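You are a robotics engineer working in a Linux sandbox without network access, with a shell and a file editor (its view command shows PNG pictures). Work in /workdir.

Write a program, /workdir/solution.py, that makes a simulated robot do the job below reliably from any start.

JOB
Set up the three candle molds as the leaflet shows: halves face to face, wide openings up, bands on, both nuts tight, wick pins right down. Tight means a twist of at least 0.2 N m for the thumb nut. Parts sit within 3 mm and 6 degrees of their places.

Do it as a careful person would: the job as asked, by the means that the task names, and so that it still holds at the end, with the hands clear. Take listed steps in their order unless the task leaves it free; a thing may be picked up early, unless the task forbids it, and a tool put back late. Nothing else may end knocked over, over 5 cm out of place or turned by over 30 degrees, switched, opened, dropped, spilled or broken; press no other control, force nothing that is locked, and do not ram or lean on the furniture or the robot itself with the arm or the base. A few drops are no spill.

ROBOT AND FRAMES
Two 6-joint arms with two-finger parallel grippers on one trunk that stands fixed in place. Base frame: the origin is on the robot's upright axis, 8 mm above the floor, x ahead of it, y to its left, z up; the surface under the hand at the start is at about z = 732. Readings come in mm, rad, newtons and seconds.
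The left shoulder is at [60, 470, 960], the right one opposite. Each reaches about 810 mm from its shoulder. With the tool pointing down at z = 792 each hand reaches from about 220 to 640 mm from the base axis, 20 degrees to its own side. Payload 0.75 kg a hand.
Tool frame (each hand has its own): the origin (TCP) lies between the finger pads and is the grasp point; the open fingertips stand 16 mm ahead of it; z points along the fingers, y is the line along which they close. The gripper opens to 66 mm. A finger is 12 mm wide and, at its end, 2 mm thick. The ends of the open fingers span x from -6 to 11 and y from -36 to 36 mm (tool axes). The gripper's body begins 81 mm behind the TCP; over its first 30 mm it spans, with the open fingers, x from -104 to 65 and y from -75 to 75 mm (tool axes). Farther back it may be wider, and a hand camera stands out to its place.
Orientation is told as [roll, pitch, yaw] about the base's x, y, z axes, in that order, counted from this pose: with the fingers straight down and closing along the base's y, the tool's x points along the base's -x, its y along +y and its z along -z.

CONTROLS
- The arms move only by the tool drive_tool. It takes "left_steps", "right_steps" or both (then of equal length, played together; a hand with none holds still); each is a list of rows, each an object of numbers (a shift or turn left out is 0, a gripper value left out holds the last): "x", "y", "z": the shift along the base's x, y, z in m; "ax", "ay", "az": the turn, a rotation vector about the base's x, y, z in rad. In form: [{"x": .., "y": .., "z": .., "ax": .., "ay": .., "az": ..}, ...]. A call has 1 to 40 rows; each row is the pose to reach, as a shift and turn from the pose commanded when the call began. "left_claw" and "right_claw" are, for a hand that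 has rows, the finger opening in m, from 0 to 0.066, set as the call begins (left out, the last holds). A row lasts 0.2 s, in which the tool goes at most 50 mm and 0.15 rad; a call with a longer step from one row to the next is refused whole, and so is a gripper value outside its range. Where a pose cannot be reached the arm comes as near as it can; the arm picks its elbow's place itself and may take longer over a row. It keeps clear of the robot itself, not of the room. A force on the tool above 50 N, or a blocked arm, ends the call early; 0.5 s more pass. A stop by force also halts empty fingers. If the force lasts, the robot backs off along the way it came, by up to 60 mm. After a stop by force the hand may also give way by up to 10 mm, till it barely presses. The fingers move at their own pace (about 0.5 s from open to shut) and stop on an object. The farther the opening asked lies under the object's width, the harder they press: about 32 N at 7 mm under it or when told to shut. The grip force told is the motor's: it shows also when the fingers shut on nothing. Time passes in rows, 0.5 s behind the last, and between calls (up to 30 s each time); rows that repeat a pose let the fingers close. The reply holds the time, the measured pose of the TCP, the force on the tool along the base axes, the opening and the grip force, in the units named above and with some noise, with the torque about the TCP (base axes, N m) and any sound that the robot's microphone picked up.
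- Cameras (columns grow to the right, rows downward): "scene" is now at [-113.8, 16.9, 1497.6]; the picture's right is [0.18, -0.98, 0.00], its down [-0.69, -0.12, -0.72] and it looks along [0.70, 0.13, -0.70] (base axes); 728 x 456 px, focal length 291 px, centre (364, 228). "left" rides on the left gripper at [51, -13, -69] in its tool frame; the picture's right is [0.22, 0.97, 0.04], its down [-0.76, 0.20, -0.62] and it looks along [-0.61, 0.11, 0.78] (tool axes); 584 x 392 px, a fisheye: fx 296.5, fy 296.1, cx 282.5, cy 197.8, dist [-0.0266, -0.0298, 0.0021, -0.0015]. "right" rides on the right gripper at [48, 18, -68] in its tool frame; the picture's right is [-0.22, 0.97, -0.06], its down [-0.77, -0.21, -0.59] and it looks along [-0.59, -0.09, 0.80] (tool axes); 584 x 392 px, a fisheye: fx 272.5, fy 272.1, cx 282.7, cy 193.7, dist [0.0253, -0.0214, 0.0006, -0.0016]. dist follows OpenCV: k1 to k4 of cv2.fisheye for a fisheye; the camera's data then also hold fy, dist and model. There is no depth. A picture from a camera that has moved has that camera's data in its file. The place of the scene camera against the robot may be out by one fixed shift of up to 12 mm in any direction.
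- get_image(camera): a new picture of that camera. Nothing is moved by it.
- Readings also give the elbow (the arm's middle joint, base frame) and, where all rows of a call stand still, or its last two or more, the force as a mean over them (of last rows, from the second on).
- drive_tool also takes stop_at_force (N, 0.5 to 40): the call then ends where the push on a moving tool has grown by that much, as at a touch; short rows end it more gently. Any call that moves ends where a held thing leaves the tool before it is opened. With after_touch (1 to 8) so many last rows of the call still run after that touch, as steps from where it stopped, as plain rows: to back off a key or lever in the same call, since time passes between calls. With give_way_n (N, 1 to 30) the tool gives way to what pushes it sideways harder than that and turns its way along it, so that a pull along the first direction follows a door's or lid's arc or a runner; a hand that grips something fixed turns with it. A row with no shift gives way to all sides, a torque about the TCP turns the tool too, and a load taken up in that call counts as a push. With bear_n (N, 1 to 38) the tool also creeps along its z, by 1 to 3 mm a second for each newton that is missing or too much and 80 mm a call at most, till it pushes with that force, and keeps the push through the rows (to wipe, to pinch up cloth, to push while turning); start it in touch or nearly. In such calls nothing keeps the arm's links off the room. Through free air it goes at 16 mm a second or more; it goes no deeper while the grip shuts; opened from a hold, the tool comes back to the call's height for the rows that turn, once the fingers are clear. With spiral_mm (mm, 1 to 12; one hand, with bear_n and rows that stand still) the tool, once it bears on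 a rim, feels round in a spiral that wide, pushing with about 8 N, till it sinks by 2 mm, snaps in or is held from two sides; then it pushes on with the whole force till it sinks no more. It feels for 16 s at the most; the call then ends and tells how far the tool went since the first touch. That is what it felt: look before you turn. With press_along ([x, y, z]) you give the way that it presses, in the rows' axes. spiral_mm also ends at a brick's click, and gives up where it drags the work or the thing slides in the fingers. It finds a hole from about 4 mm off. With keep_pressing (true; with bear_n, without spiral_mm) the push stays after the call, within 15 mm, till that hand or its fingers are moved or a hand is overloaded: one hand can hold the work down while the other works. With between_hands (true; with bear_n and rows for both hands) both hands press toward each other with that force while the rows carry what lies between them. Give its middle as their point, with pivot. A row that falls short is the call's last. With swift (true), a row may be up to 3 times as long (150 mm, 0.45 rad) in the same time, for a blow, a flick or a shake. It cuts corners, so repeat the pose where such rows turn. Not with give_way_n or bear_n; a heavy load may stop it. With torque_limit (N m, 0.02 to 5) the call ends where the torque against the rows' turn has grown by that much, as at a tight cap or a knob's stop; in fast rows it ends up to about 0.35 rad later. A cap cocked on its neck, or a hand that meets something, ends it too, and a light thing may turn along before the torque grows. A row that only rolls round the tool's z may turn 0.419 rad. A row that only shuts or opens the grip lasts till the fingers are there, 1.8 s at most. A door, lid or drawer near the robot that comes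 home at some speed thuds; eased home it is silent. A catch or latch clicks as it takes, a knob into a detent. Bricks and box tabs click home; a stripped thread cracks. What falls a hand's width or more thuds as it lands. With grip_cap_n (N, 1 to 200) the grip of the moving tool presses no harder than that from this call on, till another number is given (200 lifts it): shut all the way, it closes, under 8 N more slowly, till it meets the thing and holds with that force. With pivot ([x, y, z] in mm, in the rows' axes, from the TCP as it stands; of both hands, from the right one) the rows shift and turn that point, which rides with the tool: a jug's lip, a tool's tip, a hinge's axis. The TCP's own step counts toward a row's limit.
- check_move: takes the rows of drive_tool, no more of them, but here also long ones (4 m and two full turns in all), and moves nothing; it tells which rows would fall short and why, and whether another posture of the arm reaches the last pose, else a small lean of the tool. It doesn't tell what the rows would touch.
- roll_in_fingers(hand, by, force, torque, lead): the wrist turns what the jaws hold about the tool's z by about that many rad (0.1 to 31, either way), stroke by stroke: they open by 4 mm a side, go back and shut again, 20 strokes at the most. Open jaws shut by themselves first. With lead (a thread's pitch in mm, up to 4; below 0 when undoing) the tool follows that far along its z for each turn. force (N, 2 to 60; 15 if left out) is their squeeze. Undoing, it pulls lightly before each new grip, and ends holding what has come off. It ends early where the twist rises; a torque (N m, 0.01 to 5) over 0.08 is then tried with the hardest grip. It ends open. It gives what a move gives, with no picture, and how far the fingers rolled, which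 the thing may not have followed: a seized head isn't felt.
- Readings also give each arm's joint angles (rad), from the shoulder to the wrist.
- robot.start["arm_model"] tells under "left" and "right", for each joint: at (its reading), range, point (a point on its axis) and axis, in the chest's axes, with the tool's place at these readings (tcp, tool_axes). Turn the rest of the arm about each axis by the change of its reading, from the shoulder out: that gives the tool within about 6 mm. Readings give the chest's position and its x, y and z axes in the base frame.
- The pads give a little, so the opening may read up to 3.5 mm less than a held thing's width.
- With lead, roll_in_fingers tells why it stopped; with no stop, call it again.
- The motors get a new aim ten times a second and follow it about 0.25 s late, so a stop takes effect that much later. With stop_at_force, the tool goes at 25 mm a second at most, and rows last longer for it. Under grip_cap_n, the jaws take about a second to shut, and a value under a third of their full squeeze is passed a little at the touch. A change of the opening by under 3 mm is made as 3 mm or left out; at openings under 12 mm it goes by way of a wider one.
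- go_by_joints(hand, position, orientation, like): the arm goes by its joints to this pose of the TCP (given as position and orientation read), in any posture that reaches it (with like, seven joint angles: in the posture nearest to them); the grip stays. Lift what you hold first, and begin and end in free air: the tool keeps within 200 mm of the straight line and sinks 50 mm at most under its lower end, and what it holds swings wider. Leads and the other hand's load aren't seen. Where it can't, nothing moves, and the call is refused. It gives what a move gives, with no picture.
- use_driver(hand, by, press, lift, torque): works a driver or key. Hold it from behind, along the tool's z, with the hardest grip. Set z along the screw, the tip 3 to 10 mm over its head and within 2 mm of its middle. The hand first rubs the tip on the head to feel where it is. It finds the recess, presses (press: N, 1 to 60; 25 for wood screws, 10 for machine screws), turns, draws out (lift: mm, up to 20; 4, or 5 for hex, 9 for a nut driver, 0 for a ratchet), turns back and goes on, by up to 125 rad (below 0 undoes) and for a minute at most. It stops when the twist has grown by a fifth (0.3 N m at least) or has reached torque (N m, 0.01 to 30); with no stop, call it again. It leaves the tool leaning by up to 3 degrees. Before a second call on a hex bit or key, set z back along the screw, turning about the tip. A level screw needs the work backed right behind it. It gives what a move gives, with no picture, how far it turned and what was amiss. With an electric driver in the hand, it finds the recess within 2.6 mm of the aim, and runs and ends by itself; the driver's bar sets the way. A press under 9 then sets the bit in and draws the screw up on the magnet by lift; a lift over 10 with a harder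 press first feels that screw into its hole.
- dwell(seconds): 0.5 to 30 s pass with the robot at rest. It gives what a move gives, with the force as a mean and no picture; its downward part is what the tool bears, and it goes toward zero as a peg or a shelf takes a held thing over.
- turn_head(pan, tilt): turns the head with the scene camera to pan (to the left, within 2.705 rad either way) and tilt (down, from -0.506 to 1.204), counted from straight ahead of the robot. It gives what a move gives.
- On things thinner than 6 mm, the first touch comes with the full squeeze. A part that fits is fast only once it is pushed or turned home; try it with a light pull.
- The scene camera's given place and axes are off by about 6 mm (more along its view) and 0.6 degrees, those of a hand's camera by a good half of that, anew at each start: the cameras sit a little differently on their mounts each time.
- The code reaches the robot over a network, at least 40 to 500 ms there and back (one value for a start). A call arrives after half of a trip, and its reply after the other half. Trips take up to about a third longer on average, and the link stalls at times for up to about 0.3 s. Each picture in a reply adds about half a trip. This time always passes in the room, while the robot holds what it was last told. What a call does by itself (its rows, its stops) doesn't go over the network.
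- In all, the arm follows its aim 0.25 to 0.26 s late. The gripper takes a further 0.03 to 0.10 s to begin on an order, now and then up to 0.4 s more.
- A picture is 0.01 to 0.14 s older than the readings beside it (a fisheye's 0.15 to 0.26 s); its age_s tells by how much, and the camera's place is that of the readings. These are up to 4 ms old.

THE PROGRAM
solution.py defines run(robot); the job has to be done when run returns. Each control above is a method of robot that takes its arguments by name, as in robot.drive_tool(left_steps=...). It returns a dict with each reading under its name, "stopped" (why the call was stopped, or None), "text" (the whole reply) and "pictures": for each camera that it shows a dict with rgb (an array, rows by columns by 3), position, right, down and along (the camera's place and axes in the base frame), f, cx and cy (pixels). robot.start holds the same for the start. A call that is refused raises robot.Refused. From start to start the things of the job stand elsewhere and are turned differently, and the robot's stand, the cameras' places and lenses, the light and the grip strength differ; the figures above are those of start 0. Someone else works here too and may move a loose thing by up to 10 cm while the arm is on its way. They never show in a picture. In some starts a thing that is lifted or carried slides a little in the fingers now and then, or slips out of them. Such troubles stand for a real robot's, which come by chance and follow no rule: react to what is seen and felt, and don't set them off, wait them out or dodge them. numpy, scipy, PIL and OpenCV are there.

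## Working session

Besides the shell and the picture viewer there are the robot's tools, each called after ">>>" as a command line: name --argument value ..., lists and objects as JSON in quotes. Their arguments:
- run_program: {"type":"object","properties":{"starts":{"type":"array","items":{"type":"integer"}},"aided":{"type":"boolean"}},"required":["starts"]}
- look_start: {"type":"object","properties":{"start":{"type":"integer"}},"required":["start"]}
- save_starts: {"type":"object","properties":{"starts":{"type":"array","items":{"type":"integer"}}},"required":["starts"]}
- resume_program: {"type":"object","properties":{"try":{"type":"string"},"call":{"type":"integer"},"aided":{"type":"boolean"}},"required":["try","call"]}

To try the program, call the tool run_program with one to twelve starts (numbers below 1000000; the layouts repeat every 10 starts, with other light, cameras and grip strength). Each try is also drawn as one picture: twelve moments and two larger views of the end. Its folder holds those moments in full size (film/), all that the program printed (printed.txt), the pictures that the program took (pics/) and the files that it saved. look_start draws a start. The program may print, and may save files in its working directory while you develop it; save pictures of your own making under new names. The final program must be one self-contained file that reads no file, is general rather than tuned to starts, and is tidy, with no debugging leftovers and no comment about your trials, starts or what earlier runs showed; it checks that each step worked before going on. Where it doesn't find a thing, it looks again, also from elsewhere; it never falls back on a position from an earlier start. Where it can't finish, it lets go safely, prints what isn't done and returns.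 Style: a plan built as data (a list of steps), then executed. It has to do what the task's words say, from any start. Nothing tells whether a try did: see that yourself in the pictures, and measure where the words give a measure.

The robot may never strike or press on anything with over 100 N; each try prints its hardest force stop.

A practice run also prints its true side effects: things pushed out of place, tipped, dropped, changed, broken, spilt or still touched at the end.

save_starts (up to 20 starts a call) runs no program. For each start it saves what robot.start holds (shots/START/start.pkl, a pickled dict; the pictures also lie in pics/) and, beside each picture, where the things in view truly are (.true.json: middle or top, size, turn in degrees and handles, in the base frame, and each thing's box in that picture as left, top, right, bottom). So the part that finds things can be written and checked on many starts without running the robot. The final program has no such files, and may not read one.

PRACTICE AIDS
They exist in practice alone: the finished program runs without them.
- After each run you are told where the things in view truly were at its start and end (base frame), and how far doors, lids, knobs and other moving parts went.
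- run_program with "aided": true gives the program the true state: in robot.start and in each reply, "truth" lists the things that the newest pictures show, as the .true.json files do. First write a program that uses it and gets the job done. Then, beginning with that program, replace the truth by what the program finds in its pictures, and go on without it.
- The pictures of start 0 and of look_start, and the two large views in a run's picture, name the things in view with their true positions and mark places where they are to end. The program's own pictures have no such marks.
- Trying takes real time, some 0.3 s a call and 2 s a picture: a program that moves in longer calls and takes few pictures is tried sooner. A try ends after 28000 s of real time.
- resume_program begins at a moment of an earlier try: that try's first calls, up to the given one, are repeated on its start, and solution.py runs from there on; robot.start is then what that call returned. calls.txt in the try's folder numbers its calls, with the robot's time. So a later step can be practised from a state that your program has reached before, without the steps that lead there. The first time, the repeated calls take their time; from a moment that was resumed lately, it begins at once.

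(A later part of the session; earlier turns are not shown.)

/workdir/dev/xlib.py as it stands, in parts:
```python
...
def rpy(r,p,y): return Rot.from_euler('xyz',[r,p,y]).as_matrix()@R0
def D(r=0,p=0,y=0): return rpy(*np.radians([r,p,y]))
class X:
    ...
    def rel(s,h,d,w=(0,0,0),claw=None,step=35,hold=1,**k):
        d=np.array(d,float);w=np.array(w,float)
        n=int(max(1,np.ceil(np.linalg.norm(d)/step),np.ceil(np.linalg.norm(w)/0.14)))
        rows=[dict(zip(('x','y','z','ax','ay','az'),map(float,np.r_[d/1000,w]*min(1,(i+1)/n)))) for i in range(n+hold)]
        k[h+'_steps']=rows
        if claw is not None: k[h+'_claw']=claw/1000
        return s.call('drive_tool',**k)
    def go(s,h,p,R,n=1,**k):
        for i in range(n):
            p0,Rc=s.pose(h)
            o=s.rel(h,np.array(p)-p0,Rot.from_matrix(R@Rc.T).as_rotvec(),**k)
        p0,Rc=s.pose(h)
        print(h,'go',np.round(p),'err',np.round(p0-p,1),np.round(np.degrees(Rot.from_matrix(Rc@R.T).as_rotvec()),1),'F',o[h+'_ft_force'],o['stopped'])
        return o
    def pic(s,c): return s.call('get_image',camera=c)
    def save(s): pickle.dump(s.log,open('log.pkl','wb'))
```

>>> run_program --starts '[0]' --aided true

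```text
start 0: the program ran to its end; ended at 41 s after 34 calls; force stops 0; side effects: none; picture: runs/003_start0/film.png
truly, at the start (base frame, mm): mold base middle [582.0, 75.0, 803.0], turned -92.0 degrees; mold half middle [728.0, 307.0, 775.0], turned -81.0 degrees; mold half middle [488.0, 536.0, 775.0], turned 11.0 degrees; mold half middle [490.0, 269.0, 775.0], turned -49.0 degrees; mold half middle [728.0, 394.0, 775.0], turned -105.0 degrees; mold half middle [416.0, 403.0, 775.0], turned -94.0 degrees; mold half middle [429.0, 338.0, 775.0], turned -24.0 degrees; mold band middle [528.0, -135.0, 747.0], turned 62.0 degrees; wick pin middle [608.0, -167.0, 806.0], turned -91.0 degrees; mold band middle [529.0, -225.0, 747.0], turned -69.0 degrees; wick pin middle [631.0, -218.0, 806.0], turned -80.0 degrees; mold band middle [500.0, -392.0, 739.0], turned 105.0 degrees; wick pin middle [640.0, -274.0, 806.0], turned -100.0 degrees; pouring plate middle [440.0, 36.0, 757.0], turned 85.0 degrees; pin bridge middle [372.0, 61.0, 752.0], turned 84.0 degrees; thumb nut middle [424.0, -155.0, 739.0], turned 19.0 degrees
truly, at the end (base frame, mm): mold base middle [582.0, 75.0, 803.0], turned -92.0 degrees; mold half middle [728.0, 307.0, 775.0], turned -81.0 degrees; mold half middle [488.0, 536.0, 775.0], turned 11.0 degrees; mold half middle [490.0, 269.0, 775.0], turned -49.0 degrees; mold half middle [728.0, 394.0, 775.0], turned -105.0 degrees; mold half middle [416.0, 403.0, 775.0], turned -94.0 degrees; mold half middle [429.0, 338.0, 775.0], turned -24.0 degrees; mold band middle [528.0, -135.0, 747.0], turned 62.0 degrees; wick pin middle [608.0, -167.0, 806.0], turned -91.0 degrees; mold band middle [529.0, -225.0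, 747.0], turned -69.0 degrees; wick pin middle [631.0, -218.0, 806.0], turned -80.0 degrees; mold band middle [500.0, -392.0, 739.0], turned 105.0 degrees; wick pin middle [640.0, -274.0, 806.0], turned -100.0 degrees; pouring plate middle [440.0, 36.0, 757.0], turned 85.0 degrees; pin bridge middle [372.0, 61.0, 752.0], turned 84.0 degrees; thumb nut middle [424.0, -155.0, 739.0], turned 19.0 degrees
 mm and 0.0 rad; no clear posture reaches the last pose from here)', 'left hand would fall short': 'row 2 (row 2: joint 2 at its end (1 is at the shoulder); short by 340.0 mm and 0.0 rad; no clear posture reaches the last pose from here)', 'truth': [{'name': 'mold base', 'centre': [582.0, 75.0, 803.0], 'size': [288.0, 69.0, 142.0], 'yaw': -92.0, 'tilt': 0, 'foot_top_z': [732.0, 874.0]}, {'name': 'mold half', 'centre': [728.0, 307.0, 775.0], 'size': [40.0, 21.0, 86.0], 'yaw': -81.0, 'tilt': 0, 'foot_top_z': [732.0, 819.0]}, {'name': 'mold half', 'centre': [488.0, 536.0, 775.0], 'size': [40.0, 21.0, 86.0], 'yaw': 11.0, 'tilt': 0, 'foot_top_z': [732.0, 819.0]}, {'name': 'mold half', 'centre': [490.0, 269.0, 775.0], 'size': [40.0, 21.0, 86.0], 'yaw': -49.0, 'tilt': 0, 'foot_top_z': [732.0, 819.0]}, {'name': 'mold half', 'centre': [728.0, 394.0, 775.0], 'size': [40.0, 21.0, 86.0], 'yaw': -105.0, 'tilt': 0, 'foot_top_z': [732.0, 819.0]}, {'name': 'mold half', 'centre': [416.0, 403.0, 775.0], 'size': [40.0, 21.0, 86.0], 'yaw': -94.0, 'tilt': 0, 'foot_top_z': [732.0, 819.0]}, {'name': 'mold half', 'centre': [429.0, 338.0, 775.0], 'size': [40.0, 21.0, 86.0], 'yaw': -24.0, 'tilt': 0, 'foot_top_z': [732.0, 819.0]}, {'name': 'mold band', 'centre': [528.0, -135.0, 747.0], 'size': [48.0, 44.0, 13.0], 'yaw': 62.0, 'tilt': 0, 'foot_top_z': [740.0, 753.0]}, {'name': 'wick pin', 'centre': [608.0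, -167.0, 806.0], 'size': [14.0, 14.0, 132.0], 'yaw': -91.0, 'tilt': 2, 'foot_top_z': [740.0, 873.0]}, {'name': 'mold band', 'centre': [529.0, -225.0, 747.0], 'size': [48.0, 44.0, 13.0], 'yaw': -69.0, 'tilt': 0, 'foot_top_z': [740.0, 753.0]}, {'name': 'wick pin', 'centre': [631.0, -218.0, 806.0], 'size': [14.0, 14.0, 132.0], 'yaw': -80.0, 'tilt': 1, 'foot_top_z': [740.0, 873.0]}, {'name': 'mold band', 'centre': [500.0, -392.0, 739.0], 'size': [48.0, 44.0, 13.0], 'yaw': 105.0, 'tilt': 0, 'foot_top_z': [732.0, 746.0]}, {'name': 'wick pin', 'centre': [640.0, -274.0, 806.0], 'size': [14.0, 14.0, 132.0], 'yaw': -100.0, 'tilt': 1, 'foot_top_z': [740.0, 873.0]}, {'name': 'pouring plate', 'centre': [440.0, 36.0, 757.0], 'size': [288.0, 50.0, 8.0], 'yaw': 85.0, 'tilt': 0, 'foot_top_z': [753.0, 761.0]}, {'name': 'pin bridge', 'centre': [372.0, 61.0, 752.0], 'size': [288.0, 15.0, 25.0], 'yaw': 84.0, 'tilt': 0, 'foot_top_z': [740.0, 765.0]}, {'name': 'thumb nut', 'centre': [424.0, -155.0, 739.0], 'size': [27.0, 27.0, 13.0], 'yaw': 19.0, 'tilt': 0, 'foot_top_z': [732.0, 746.0]}], 'pictures': {}}
```

```bash
cd /workdir; cut -c1-400 runs/003_start0/printed.txt; ls runs/003_start0 runs/003_start0/*/; head -5 runs/003_start0/calls.txt | cut -c1-300
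```

```text
right go [ 300 -400 1000] err [-0.1  0.8  4.5] [ 0.1  0.5 -0. ] F [2.2, -0.7, 1.0] None
clock: 2.8
left_position: [364.5, 203.1, 1004.4]
left_orientation: [0.011, 0.012, -0.003]
left_ft_force: [0.3, 0.5, -0.1]
left_ft_torque: [0.02, -0.03, 0.03]
left_gripper_width: 66.0
left_grip_force: 0.1
left_joint angles: [0.719, 0.175, 0.0, 1.534, 0.0, 1.449, 0.714]
left_elbow: [143.0, 397.0, 1245.0]
right_position: [299.9, -399.2, 1004.5]
right_orientation: [0.002, 0.009, 0.0]
right_ft_force: [2.2, -0.7, 1.0]
right_ft_torque: [-0.06, 0.05, 0.0]
right_gripper_width: 66.0
right_grip_force: 0.1
right_joint angles: [0.283, -0.335, 0.0, 2.103, 0.005, 1.382, 0.281]
right_elbow: [19.2, -481.8, 1262.9]
right joints allow a turn about the tool's z of: [2.793, -3.316]
chest position: [-0.0, -0.1, 960.0]
chest axes: [[1.0, 0.0, 0.0], [0.0, 1.0, 0.0], [0.0, 0.0, 1.0]]
head pan, tilt: [0.18, 0.773]
dict_keys(['stopped', 'text', 'clock', 'left_position', 'left_orientation', 'left_ft_force', 'left_ft_torque', 'left_gripper_width', 'left_grip_force', 'left_joint angles', 'left_elbow', 'right_position', 'right_orientation', 'right_ft_force', 'right_ft_torque', 'right_gripper_width', 'right_grip_force', 'right_joint angles', 'right_elbow', "right joints allow a turn about the tool's z of", 'chest
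left go [ 300  600 1000] err [-3.  -2.9  1.7] [-1.   0.3 -0.1] F [-0.3, -0.5, -0.5] None
taken
dict_keys(['stopped', 'text', 'taken', 'truth', 'pictures'])
left go [ 560  120 1020] err [ 2.4  3.7 -5.5] [0.8 0.1 0.2] F [-2.2, 2.7, -0.6] None
left go [680 140 990] err [-24.5  -2.4  10.5] [-0.2  0.3  0.2] F [-1.5, -0.4, 1.0] None
left go [680  20 990] err [-24.4 116.7   6. ] [-0.   0.5  0.1] F [-2.0, 1.4, 0.5] None
left go [670 140 930] err [-5.9 -1.  16.1] [-0.1 -1.2  0. ] F [-0.1, -0.1, 1.6] None
left go [670  20 930] err [ -6.9 119.4   7.2] [ 0.3 -0.4  0. ] F [-0.6, -0.6, 0.8] None
left go [560  75 930] err [101.7  64.5   2.3] [  0.5 -54.7  -0.1] F [0.3, -0.4, -0.2] None
left go [560  75 850] err [99.  64.6 70.4] [  1.  -43.3  -0. ] F [2.0, -0.6, -0.7] None
left go [400  50 850] err [-1.  -1.5 18.3] [-0.3 -1.5  0.6] F [1.1, -0.6, 1.1] None
left go [400 200 900] err [-2.3  0.3 -4.7] [0.1 1.3 0.3] F [2.0, -1.8, -0.6] None
left go [416 403 870] err [ 1.  -0.9  4.3] [-0.6  0.1  0.1] F [2.4, -0.6, -0.5] None
left go [429 338 850] err [-1.1  1.6  3.2] [-0.2 -0.9 -0.5] F [-2.4, 0.7, -0.1] None
left go [490 269 850] err [-1.3  0.7 -1.5] [ 0.2 -0.  -0.1] F [-2.6, 0.7, -0.6] None
right go [ 490 -392  800] err [-5.1 -1.2 -2.1] [0.5 0.4 0.1] F [-2.5, 0.1, 1.1] None
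right go [ 424 -155  790] err [ 0.7 -1.1  0.1] [-0.6 -0.3 -0. ] F [-2.7, -2.0, 0.2] None
right go [ 480 -220  850] err [ -0.3  -3.  -14.8] [-1.   1.1 -0.2] F [0.4, 0.4, -2.0] None
left hand would fall short: row 1 (row 1: joint 2 at its end (1 is at the shoulder); short by 159.0 mm and 0.0 rad; no clear posture reaches the last pose from here)
{'stopped': None, 'text': 'left hand would fall short: row 2 (row 2: joint 2 at its end (1 is at the shoulder); short by 340.0 mm and 0.0 rad; no clear posture reaches the last pose from here)', 'left hand would fall short': 'row 2 (row 2: joint 2 at its end (1 is at the shoulder); short by 340.0 mm and 0.0 rad; no clear posture reaches the last pose from here)', 'truth': [{'name': 'mold base', 'c
runs/003_start0:
calls.txt
film
film.png
log.pkl
pics
printed.txt
solution.py

runs/003_start0/film/:
00_0s.png
01_6s.png
02_6s.png
03_6s.png
04_13s.png
05_19s.png
06_19s.png
07_26s.png
08_32s.png
09_38s.png
10_38s.png
11_41s.png

runs/003_start0/pics/:
000_left.json
000_left.png
000_right.json
000_right.png
000_scene.json
000_scene.png
004_scene.json
004_scene.png
006_left.json
006_left.png
009_left.json
009_left.png
011_left.json
011_left.png
013_left.json
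013_left.png
015_left.json
015_left.png
018_left.json
018_left.png
020_left.json
020_left.png
022_left.json
022_left.png
026_left.json
026_left.png
028_left.json
028_left.png
031_left.json
031_left.png
033_right.json
033_right.png
036_right.json
036_right.png
038_right.json
038_right.png
1 2.8 s drive_tool
2 6.2 s drive_tool
3 6.4 s get_image
4 10.8 s drive_tool
5 11.1 s get_image
```

View /workdir/runs/003_start0/film.png

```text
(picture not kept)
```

```bash
cd /workdir; cat > dev/mont.py <<'E'
import cv2,sys,numpy as np
def mont(ims,cols,out,sc=1,rot=False):
    ims=[cv2.imread(i) if isinstance(i,str) else i for i in ims]
    if rot: ims=[i[::-1,::-1] for i in ims]
    ims=[cv2.resize(i,None,fx=sc,fy=sc,interpolation=cv2.INTER_CUBIC if sc>1 else cv2.INTER_AREA) for i in ims]
    H=max(i.shape[0] for i in ims);W=max(i.shape[1] for i in ims)
    ims=[cv2.copyMakeBorder(i,0,H-i.shape[0],0,W-i.shape[1],cv2.BORDER_CONSTANT) for i in ims]
    while len(ims)%cols: ims.append(np.zeros_like(ims[0]))
    cv2.imwrite(out,np.vstack([np.hstack(ims[i:i+cols]) for i in range(0,len(ims),cols)]))
if __name__=='__main__':
    mont(sys.argv[5:],int(sys.argv[2]),sys.argv[1],float(sys.argv[3]),int(sys.argv[4]))
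E
P=runs/003_start0/pics; python3 dev/mont.py v/a.png 1 2.5 1 $P/006_left.png;  python3 dev/mont.py v/b.png 2 1.6 1 $P/009_left.png $P/015_left.png $P/022_left.png $P/026_left.png; python3 dev/mont.py v/c.png 2 1.6 1 $P/028_left.png $P/031_left.png $P/033_right.png $P/036_right.png
```

```text
(no output)
```

View /workdir/v/a.png

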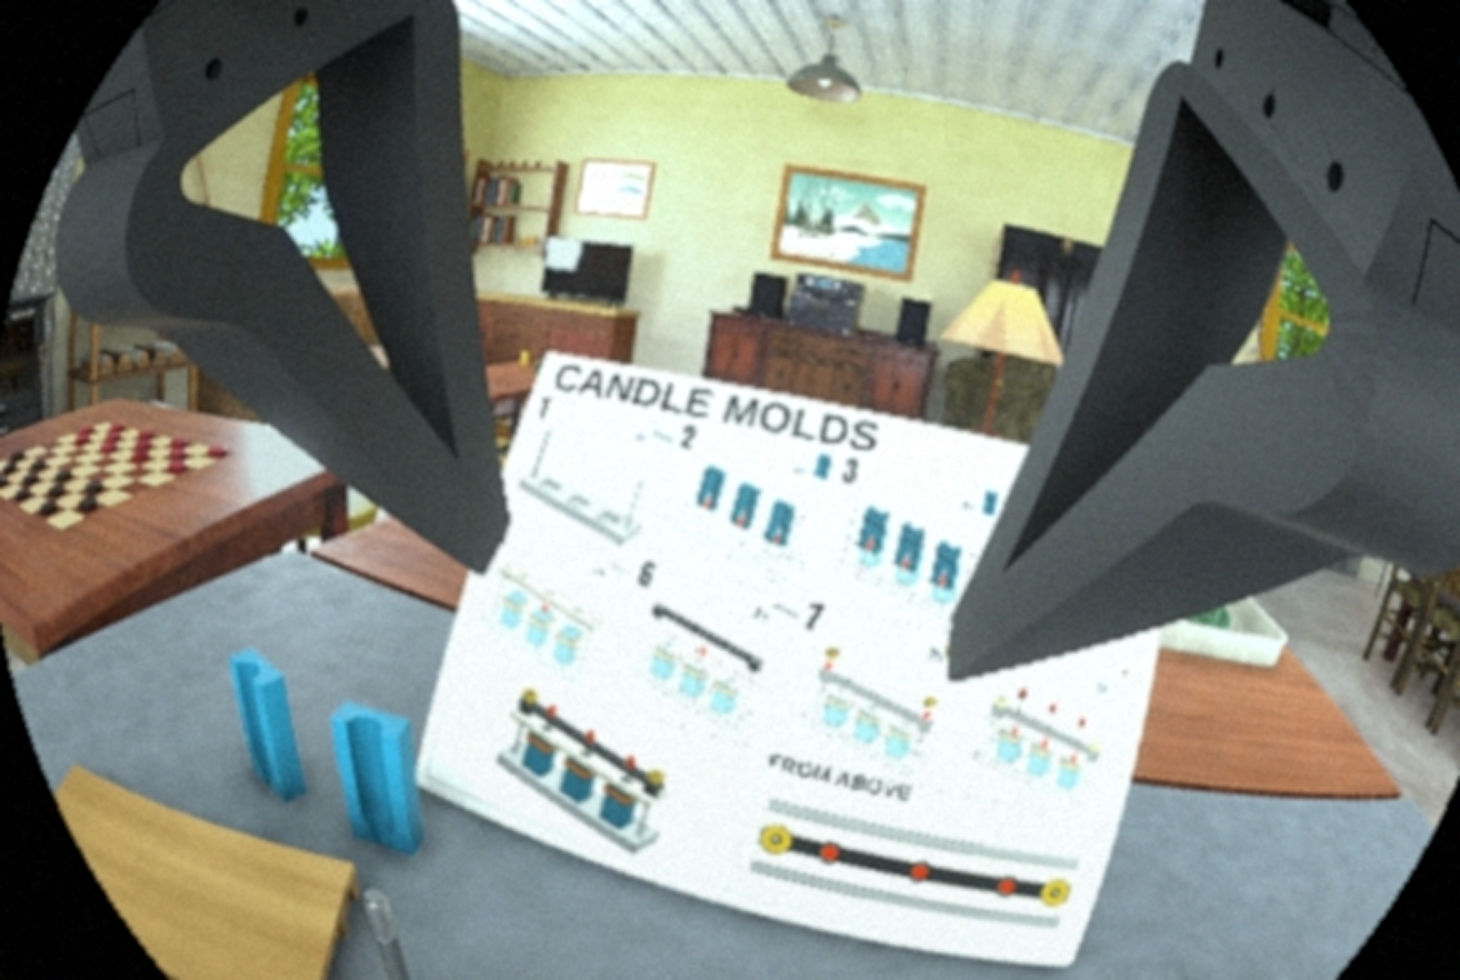

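View /workdir/v/b.png

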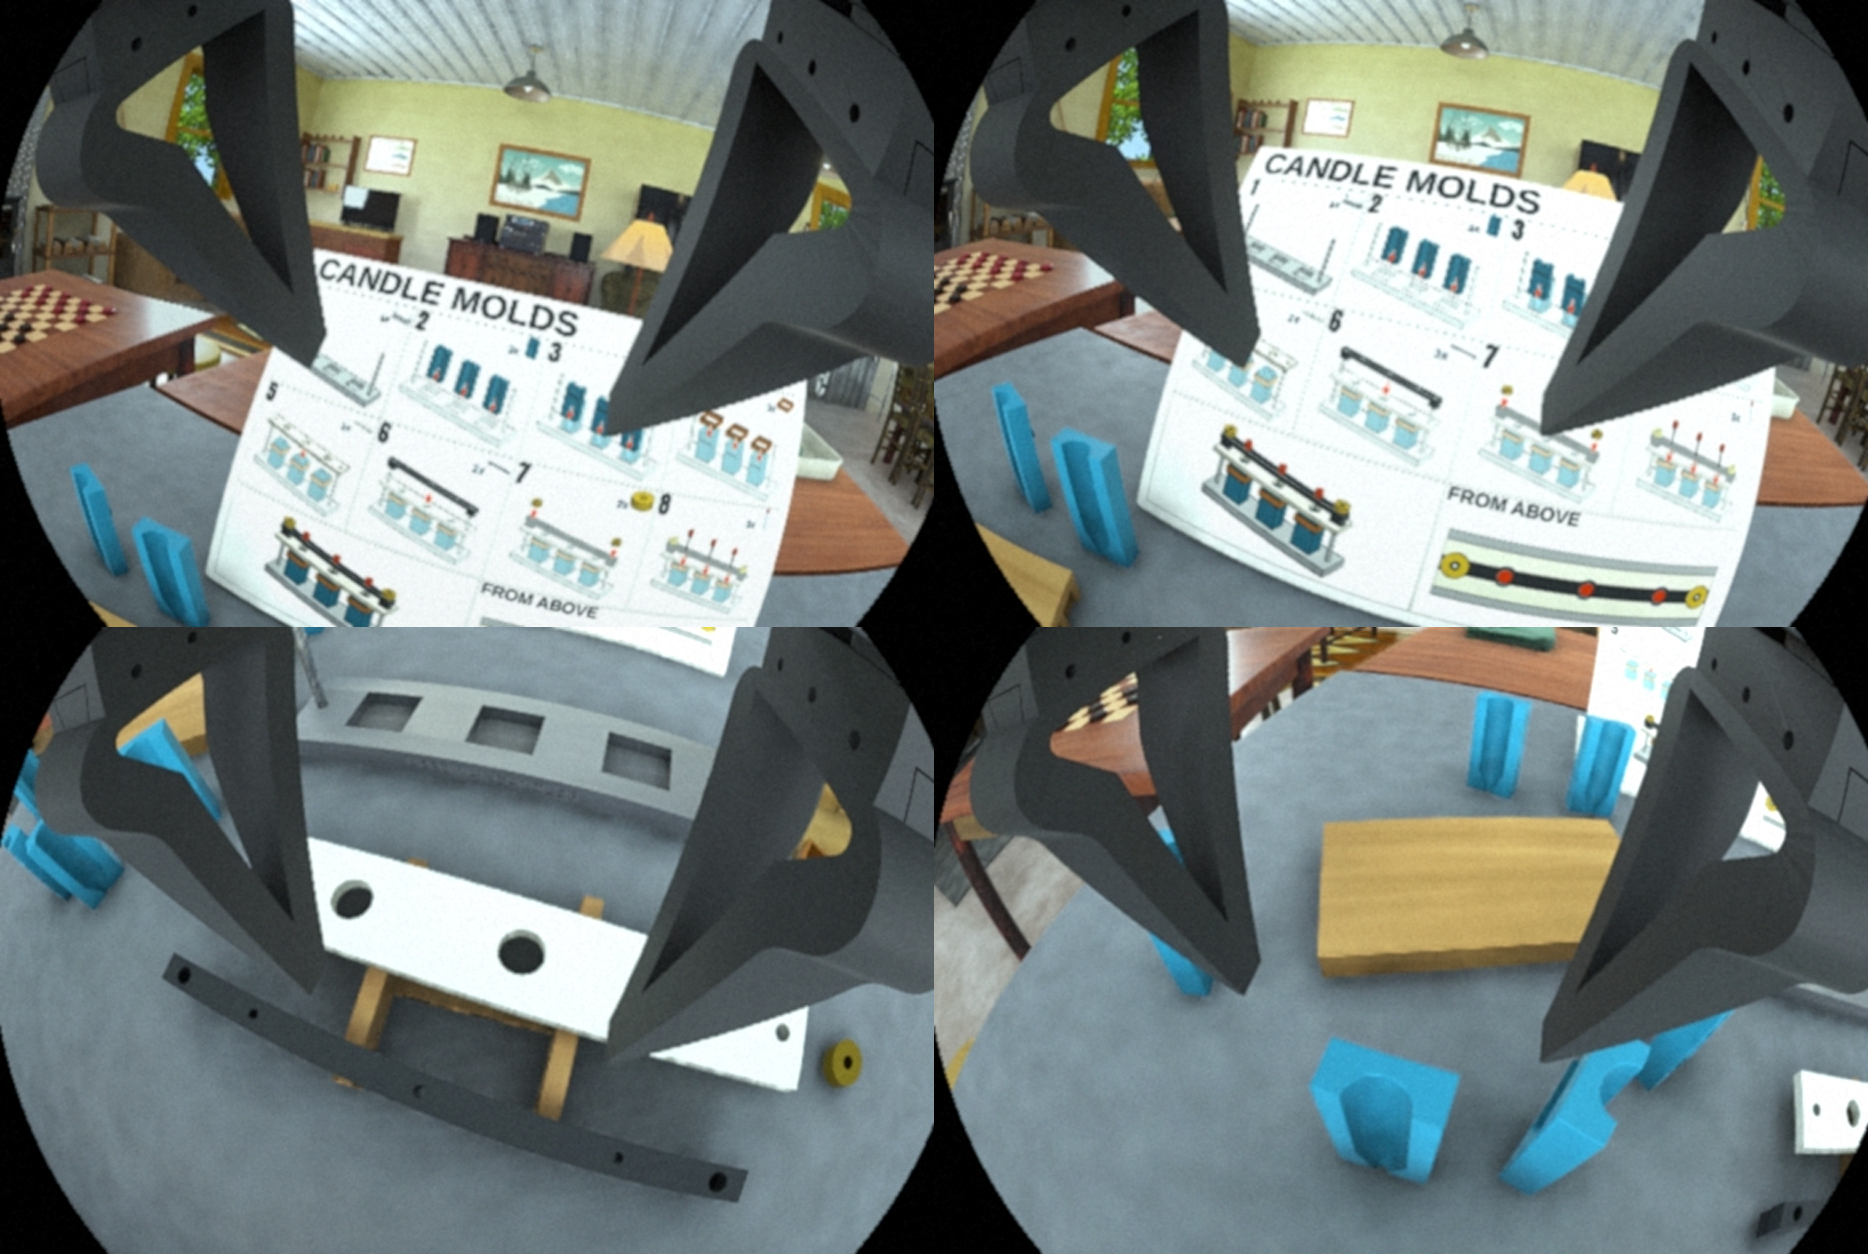

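View /workdir/v/c.png

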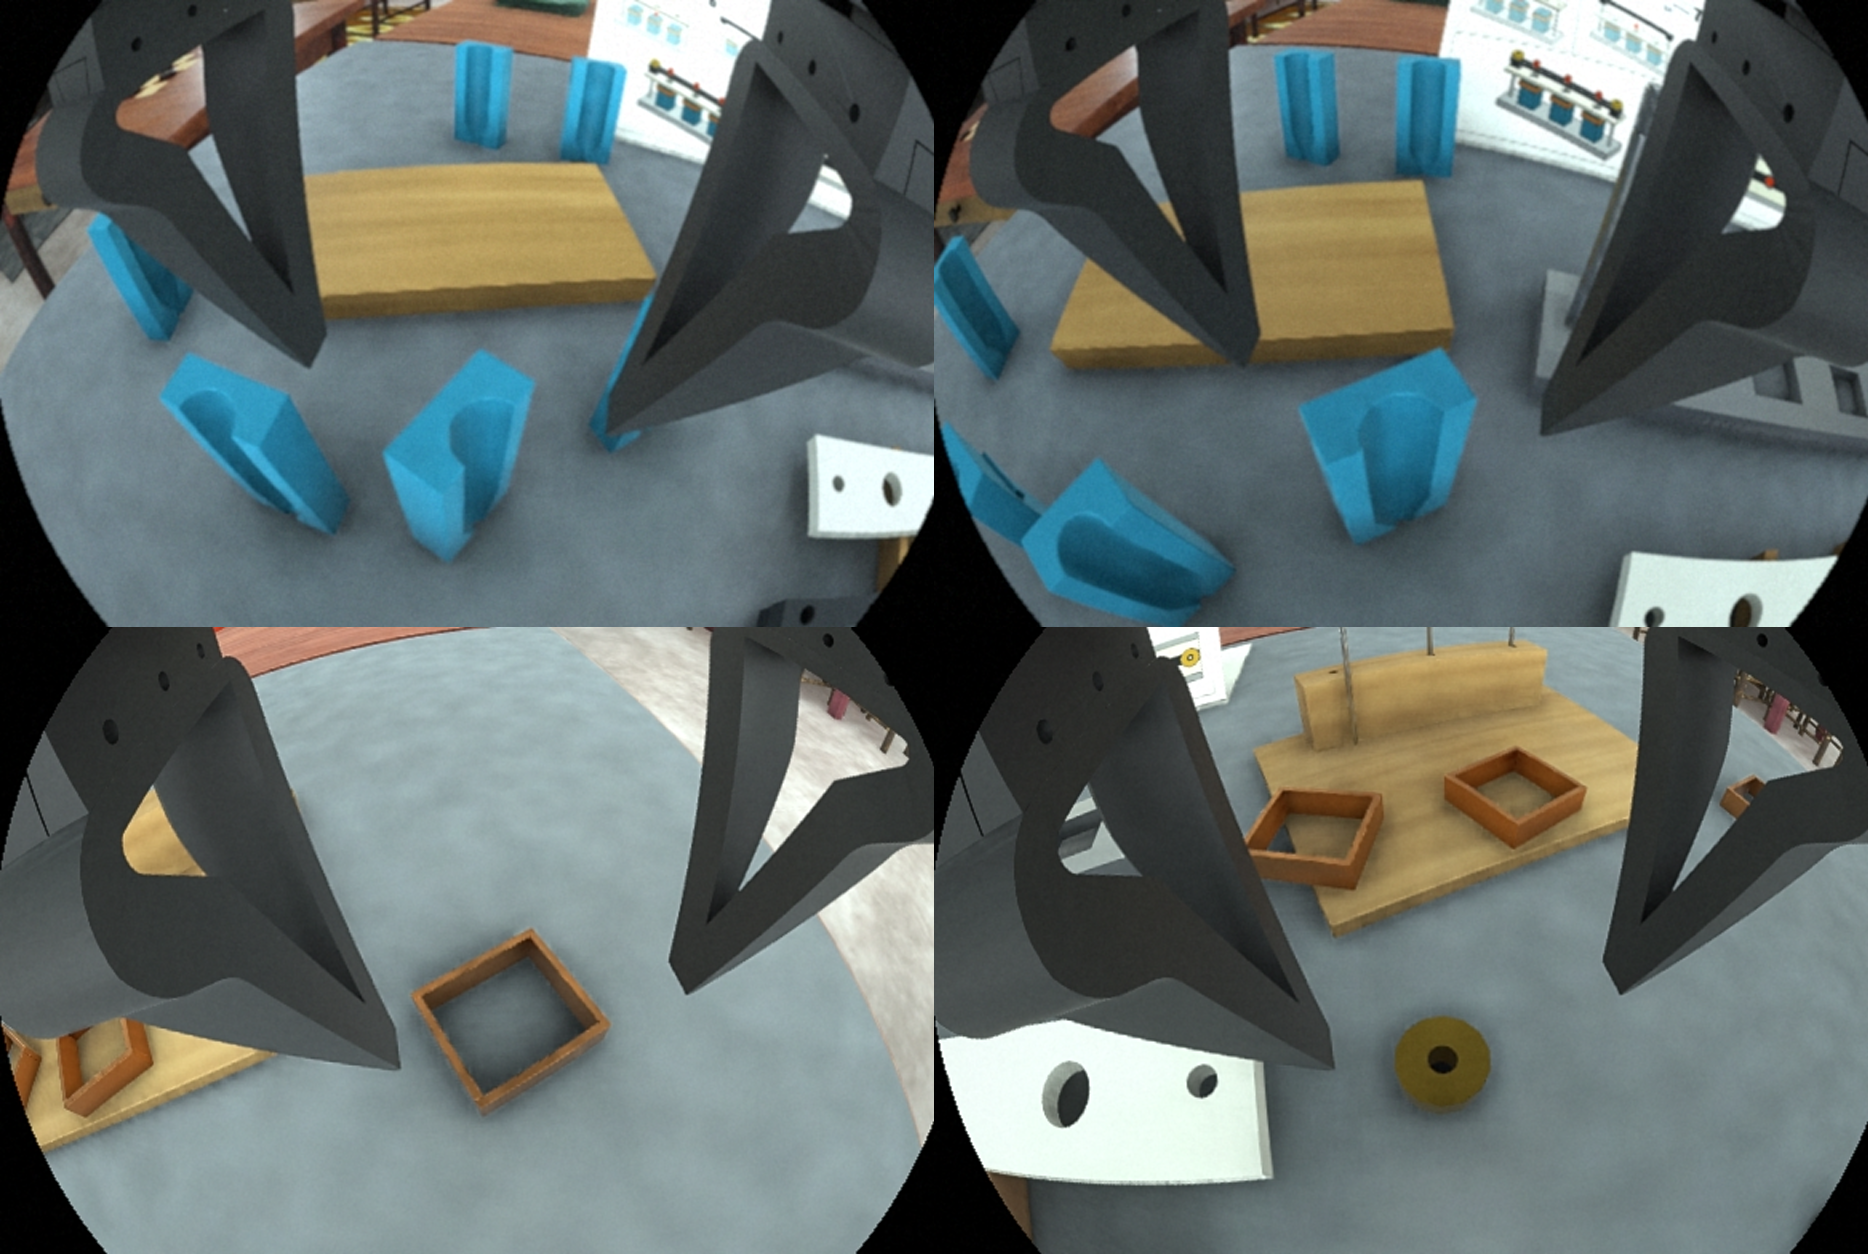

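```bash
cd /workdir; python3 - <<'E'
import pickle,sys,numpy as np
sys.path.insert(0,'dev')
from xlib import *
np.set_printoptions(precision=2,suppress=True,linewidth=200)
for s in range(20):
    d=pickle.load(open(f'shots/{s}/start.pkl','rb'))
    o=''
    for h in('left','right'):
        R=rpy(*d[h+'_orientation']);c=d['pictures'][h]
        o+=f"{np.round(R.T@(c['position']-d[h+'_position']))} {R.T@c['along']} f{c['f']} {c['cx']} {c['cy']} {c['rgb'].shape[:2]}| "
    c=d['pictures']['scene']
    print(s,o,c['f'],d['chest position'][2],d['arm_model']['left']['point'][1])
E
cat dev/xlib.py > solution.py; cat >> solution.py <<'E'
def L(lean,yaw,roll=0): return D(0,-lean,yaw)@Rot.from_rotvec([0,0,np.radians(roll)]).as_matrix()
def run(robot):
    x=X(robot)
    try:
        x.go('right',[300,-400,1000],D(0,0,0))
        x.go('left',[520,150,920],L(0,-30)); x.pic('left')
        x.go('left',[570,140,920],L(10,-30),claw=0); x.pic('left')
        x.go('left',[560,110,900],L(15,-35)); x.pic('left')
        x.go('left',[582,75,830],L(25,-37),n=2); x.pic('left')
        x.go('left',[582,75,785],L(25,-37),n=2); x.pic('left')
        o=x.rel('left',[0,0,-40],stop_at_force=6); print(o['stopped'],o['left_position'],o['left_ft_force']); x.pic('left')
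        o=x.rel('left',[0,0,3]); print(o['stopped'],o['left_position'],o['left_ft_force'])
        for i in range(8):
            o=x.rel('left',[-10,0,0],stop_at_force=20); print(o['stopped'],o['left_position'],o['left_ft_force'],o['truth'][0]['centre'])
            if abs(o['left_ft_force'][0])>25: break
        x.pic('left')
        o=x.rel('left',[10,0,0])
        x.rel('left',[0,0,120]); x.pic('left')
    finally: x.save()
E
```

```text
0 [ 51. -11. -69.] [-0.62  0.11  0.78] f296.5 282.5 197.8 (392, 584)| [ 48.  18. -68.] [-0.59 -0.09  0.8 ] f272.5 282.7 193.7 (392, 584)|  290.9 960.0 [60.0, 470.0, 0.0]
1 [ 49. -12. -73.] [-0.64  0.1   0.76] f295.9 302.1 188.5 (392, 584)| [ 48.  18. -71.] [-0.53 -0.19  0.83] f279.0 291.0 204.3 (392, 584)|  274.6 960.1 [60.0, 470.0, 0.0]
2 [ 50. -13. -73.] [-0.6   0.12  0.79] f287.3 301.3 199.7 (392, 584)| [ 51.  14. -70.] [-0.58 -0.2   0.79] f299.2 306.5 204.2 (392, 584)|  312.8 960.0 [60.0, 470.0, 0.0]
3 [ 54. -13. -68.] [-0.59  0.2   0.78] f280.0 308.8 197.1 (392, 584)| [ 45.  14. -70.] [-0.52 -0.11  0.85] f282.2 294.0 200.4 (392, 584)|  324.4 960.1 [60.0, 470.0, 0.0]
4 [ 50.  -7. -69.] [-0.56  0.21  0.8 ] f280.7 288.0 195.6 (392, 584)| [ 51.  20. -72.] [-0.63 -0.14  0.77] f254.6 283.4 201.2 (392, 584)|  329.8 960.0 [60.0, 470.0, 0.0]
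5 [ 53. -18. -68.] [-0.6   0.15  0.79] f284.4 309.5 184.8 (392, 584)| [ 53.  21. -73.] [-0.56 -0.21  0.8 ] f305.6 279.8 187.4 (392, 584)|  372.9 960.0 [60.0, 470.0, 0.0]
6 [ 56. -12. -71.] [-0.64  0.16  0.75] f288.7 300.8 190.4 (392, 584)| [ 51.  13. -69.] [-0.53 -0.19  0.83] f288.8 289.1 196.7 (392, 584)|  360.9 960.0 [60.0, 470.0, 0.0]
7 [ 55. -17. -72.] [-0.6   0.14  0.79] f294.8 295.1 197.5 (392, 584)| [ 49.   7. -72.] [-0.64 -0.13  0.76] f308.7 282.0 188.3 (392, 584)|  377.7 960.1 [60.0, 470.0, 0.0]
8 [ 56. -14. -70.] [-0.51  0.15  0.85] f288.0 297.3 188.7 (392, 584)| [ 52.  11. -69.] [-0.63 -0.1   0.77] f291.7 293.5 190.6 (392, 584)|  354.4 960.0 [60.0, 470.0, 0.0]
9 [ 48.  -5. -70.] [-0.57  0.13  0.81] f292.8 281.7 197.2 (392, 584)| [ 51.  11. -73.] [-0.58 -0.16  0.8 ] f294.0 307.0 189.1 (392, 584)|  344.9 959.9 [60.0, 470.0, 0.0]
10 [ 52. -15. -69.] [-0.58  0.11  0.81] f287.6 290.8 201.5 (392, 584)| [ 49.  16. -69.] [-0.58 -0.08  0.81] f289.7 307.8 193.3 (392, 584)|  370.3 960.0 [60.0, 470.0, 0.0]
11 [ 47.  -9. -68.] [-0.49  0.19  0.85] f281.3 291.4 197.6 (392, 584)| [ 49.  13. -70.] [-0.62 -0.15  0.77] f283.5 284.1 207.8 (392, 584)|  355.5 960.1 [60.0, 470.0, 0.0]
12 [ 48. -14. -69.] [-0.51  0.18  0.84] f276.1 285.2 190.9 (392, 584)| [ 47.  17. -68.] [-0.55 -0.16  0.82] f272.4 296.5 190.2 (392, 584)|  359.5 960.0 [60.0, 470.0, 0.0]
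13 [ 55. -16. -71.] [-0.6   0.11  0.79] f288.7 295.0 197.5 (392, 584)| [ 55.  11. -73.] [-0.55 -0.1   0.83] f281.9 297.8 192.2 (392, 584)|  329.6 960.0 [60.0, 470.0, 0.0]
14 [ 47. -15. -69.] [-0.64  0.15  0.76] f272.6 290.2 193.2 (392, 584)| [ 49.   9. -71.] [-0.55 -0.17  0.82] f282.7 287.6 185.4 (392, 584)|  360.0 960.1 [60.0, 470.0, 0.0]
15 [ 54.  -7. -73.] [-0.54  0.12  0.84] f282.2 297.1 193.9 (392, 584)| [ 53.  19. -70.] [-0.59 -0.13  0.8 ] f299.6 290.8 198.0 (392, 584)|  333.1 960.0 [60.0, 470.0, 0.0]
16 [ 59.  -9. -74.] [-0.58  0.2   0.79] f297.9 288.0 196.6 (392, 584)| [ 47.  16. -68.] [-0.58 -0.15  0.8 ] f275.0 279.0 191.6 (392, 584)|  340.6 959.9 [60.0, 470.0, 0.0]
17 [ 50. -16. -73.] [-0.59  0.2   0.78] f273.5 292.1 197.8 (392, 584)| [ 58.  12. -74.] [-0.56 -0.17  0.81] f290.3 299.5 197.4 (392, 584)|  334.4 960.0 [60.0, 470.0, 0.0]
18 [ 53.  -7. -71.] [-0.63  0.15  0.76] f284.9 302.2 194.1 (392, 584)| [ 47.   8. -68.] [-0.52 -0.2   0.83] f281.0 277.6 198.5 (392, 584)|  365.1 960.2 [60.0, 470.0, 0.0]
19 [ 47.  -8. -70.] [-0.53  0.1   0.84] f300.4 302.5 193.0 (392, 584)| [ 51.  19. -68.] [-0.57 -0.21  0.79] f304.1 292.3 198.4 (392, 584)|  360.1 960.0 [60.0, 470.0, 0.0]
```

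>>> run_program --starts '[0]' --aided true

```text
start 0: the program ran to its end; ended at 34 s after 28 calls; force stops 0; side effects: none; picture: runs/004_start0/film.png
truly, at the start (base frame, mm): mold base middle [582.0, 75.0, 803.0], turned -92.0 degrees; mold half middle [728.0, 307.0, 775.0], turned -81.0 degrees; mold half middle [488.0, 536.0, 775.0], turned 11.0 degrees; mold half middle [490.0, 269.0, 775.0], turned -49.0 degrees; mold half middle [728.0, 394.0, 775.0], turned -105.0 degrees; mold half middle [416.0, 403.0, 775.0], turned -94.0 degrees; mold half middle [429.0, 338.0, 775.0], turned -24.0 degrees; mold band middle [528.0, -135.0, 747.0], turned 62.0 degrees; wick pin middle [608.0, -167.0, 806.0], turned -91.0 degrees; mold band middle [529.0, -225.0, 747.0], turned -69.0 degrees; wick pin middle [631.0, -218.0, 806.0], turned -80.0 degrees; mold band middle [500.0, -392.0, 739.0], turned 105.0 degrees; wick pin middle [640.0, -274.0, 806.0], turned -100.0 degrees; pouring plate middle [440.0, 36.0, 757.0], turned 85.0 degrees; pin bridge middle [372.0, 61.0, 752.0], turned 84.0 degrees; thumb nut middle [424.0, -155.0, 739.0], turned 19.0 degrees
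truly, at the end (base frame, mm): mold base middle [564.0, 80.0, 803.0], turned -93.0 degrees; mold half middle [728.0, 307.0, 775.0], turned -81.0 degrees; mold half middle [488.0, 536.0, 775.0], turned 11.0 degrees; mold half middle [490.0, 269.0, 775.0], turned -49.0 degrees; mold half middle [728.0, 394.0, 775.0], turned -105.0 degrees; mold half middle [416.0, 403.0, 775.0], turned -94.0 degrees; mold half middle [429.0, 338.0, 775.0], turned -24.0 degrees; mold band middle [528.0, -135.0, 747.0], turned 62.0 degrees; wick pin middle [608.0, -167.0, 806.0], turned -91.0 degrees; mold band middle [529.0, -225.0, 747.0], turned -69.0 degrees; wick pin middle [631.0, -218.0, 806.0], turned -80.0 degrees; mold band middle [500.0, -392.0, 739.0], turned 105.0 degrees; wick pin middle [640.0, -274.0, 806.0], turned -100.0 degrees; pouring plate middle [440.0, 36.0, 757.0], turned 85.0 degrees; pin bridge middle [372.0, 61.0, 752.0], turned 84.0 degrees; thumb nut middle [424.0, -155.0, 739.0], turned 19.0 degrees
right go [ 300 -400 1000] err [-0.1  0.8  4.5] [ 0.1  0.5 -0. ] F [2.2, -0.7, 1.0] None
left go [520 150 920] err [-1.1  1.4 -3.2] [-0.4  0.6  0.1] F [-2.9, 3.2, -0.7] None
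left go [570 140 920] err [-0.6 -0.6 -0.5] [-0.   0.3 -0.1] F [-4.7, 2.7, -0.1] None
left go [560 110 900] err [ -1.    0.2 -15.6] [0.9 0.8 0. ] F [5.2, -3.3, -0.4] None
left go [582  75 830] err [-2.3  1.4 -3.7] [0.5 0.4 0. ] F [-3.7, 2.8, 1.1] None
left go [582  75 785] err [-0.8 -0.7 -0.4] [-0.1 -0.2 -0. ] F [0.4, 0.1, 1.2] None
stopped in row 2 (left hand): the force on the tool changed by as much as was asked; the commanded pose now lies on the row's line, as far along as the tool got [580.8, 74.2, 756.4] [1.1, -1.3, 3.8]
None [579.3, 75.6, 756.7] [3.4, -2.5, 1.3]
None [574.7, 79.8, 757.7] [8.7, -5.8, -1.0] [581.0, 75.0, 803.0]
None [569.9, 84.2, 760.8] [10.1, -5.2, -0.3] [579.0, 76.0, 803.0]
None [564.4, 87.0, 762.5] [11.7, -5.7, -0.5] [575.0, 77.0, 803.0]
None [558.3, 89.5, 764.1] [12.1, -5.8, -0.1] [571.0, 78.0, 803.0]
None [551.1, 92.0, 766.3] [12.0, -4.9, 0.7] [565.0, 79.0, 803.0]
None [541.1, 92.8, 768.2] [7.3, -0.6, 4.0] [564.0, 80.0, 803.0]
None [509.0, 73.9, 762.7] [1.6, -1.5, -0.1] [564.0, 80.0, 803.0]
None [498.7, 79.7, 751.2] [3.7, -3.0, -2.2] [564.0, 80.0, 803.0]
```

```bash
cd /workdir; P=runs/004_start0/pics; ls $P/*.png; python3 dev/mont.py v/b.png 2 1.5 1 $(ls $P/*left.png | sed -n '2p;3p;4p;5p;6p;7p')
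```

```text
runs/004_start0/pics/000_left.png
runs/004_start0/pics/000_right.png
runs/004_start0/pics/000_scene.png
runs/004_start0/pics/003_left.png
runs/004_start0/pics/006_left.png
runs/004_start0/pics/008_left.png
runs/004_start0/pics/012_left.png
runs/004_start0/pics/015_left.png
runs/004_start0/pics/018_left.png
runs/004_start0/pics/030_left.png
runs/004_start0/pics/033_left.png
```

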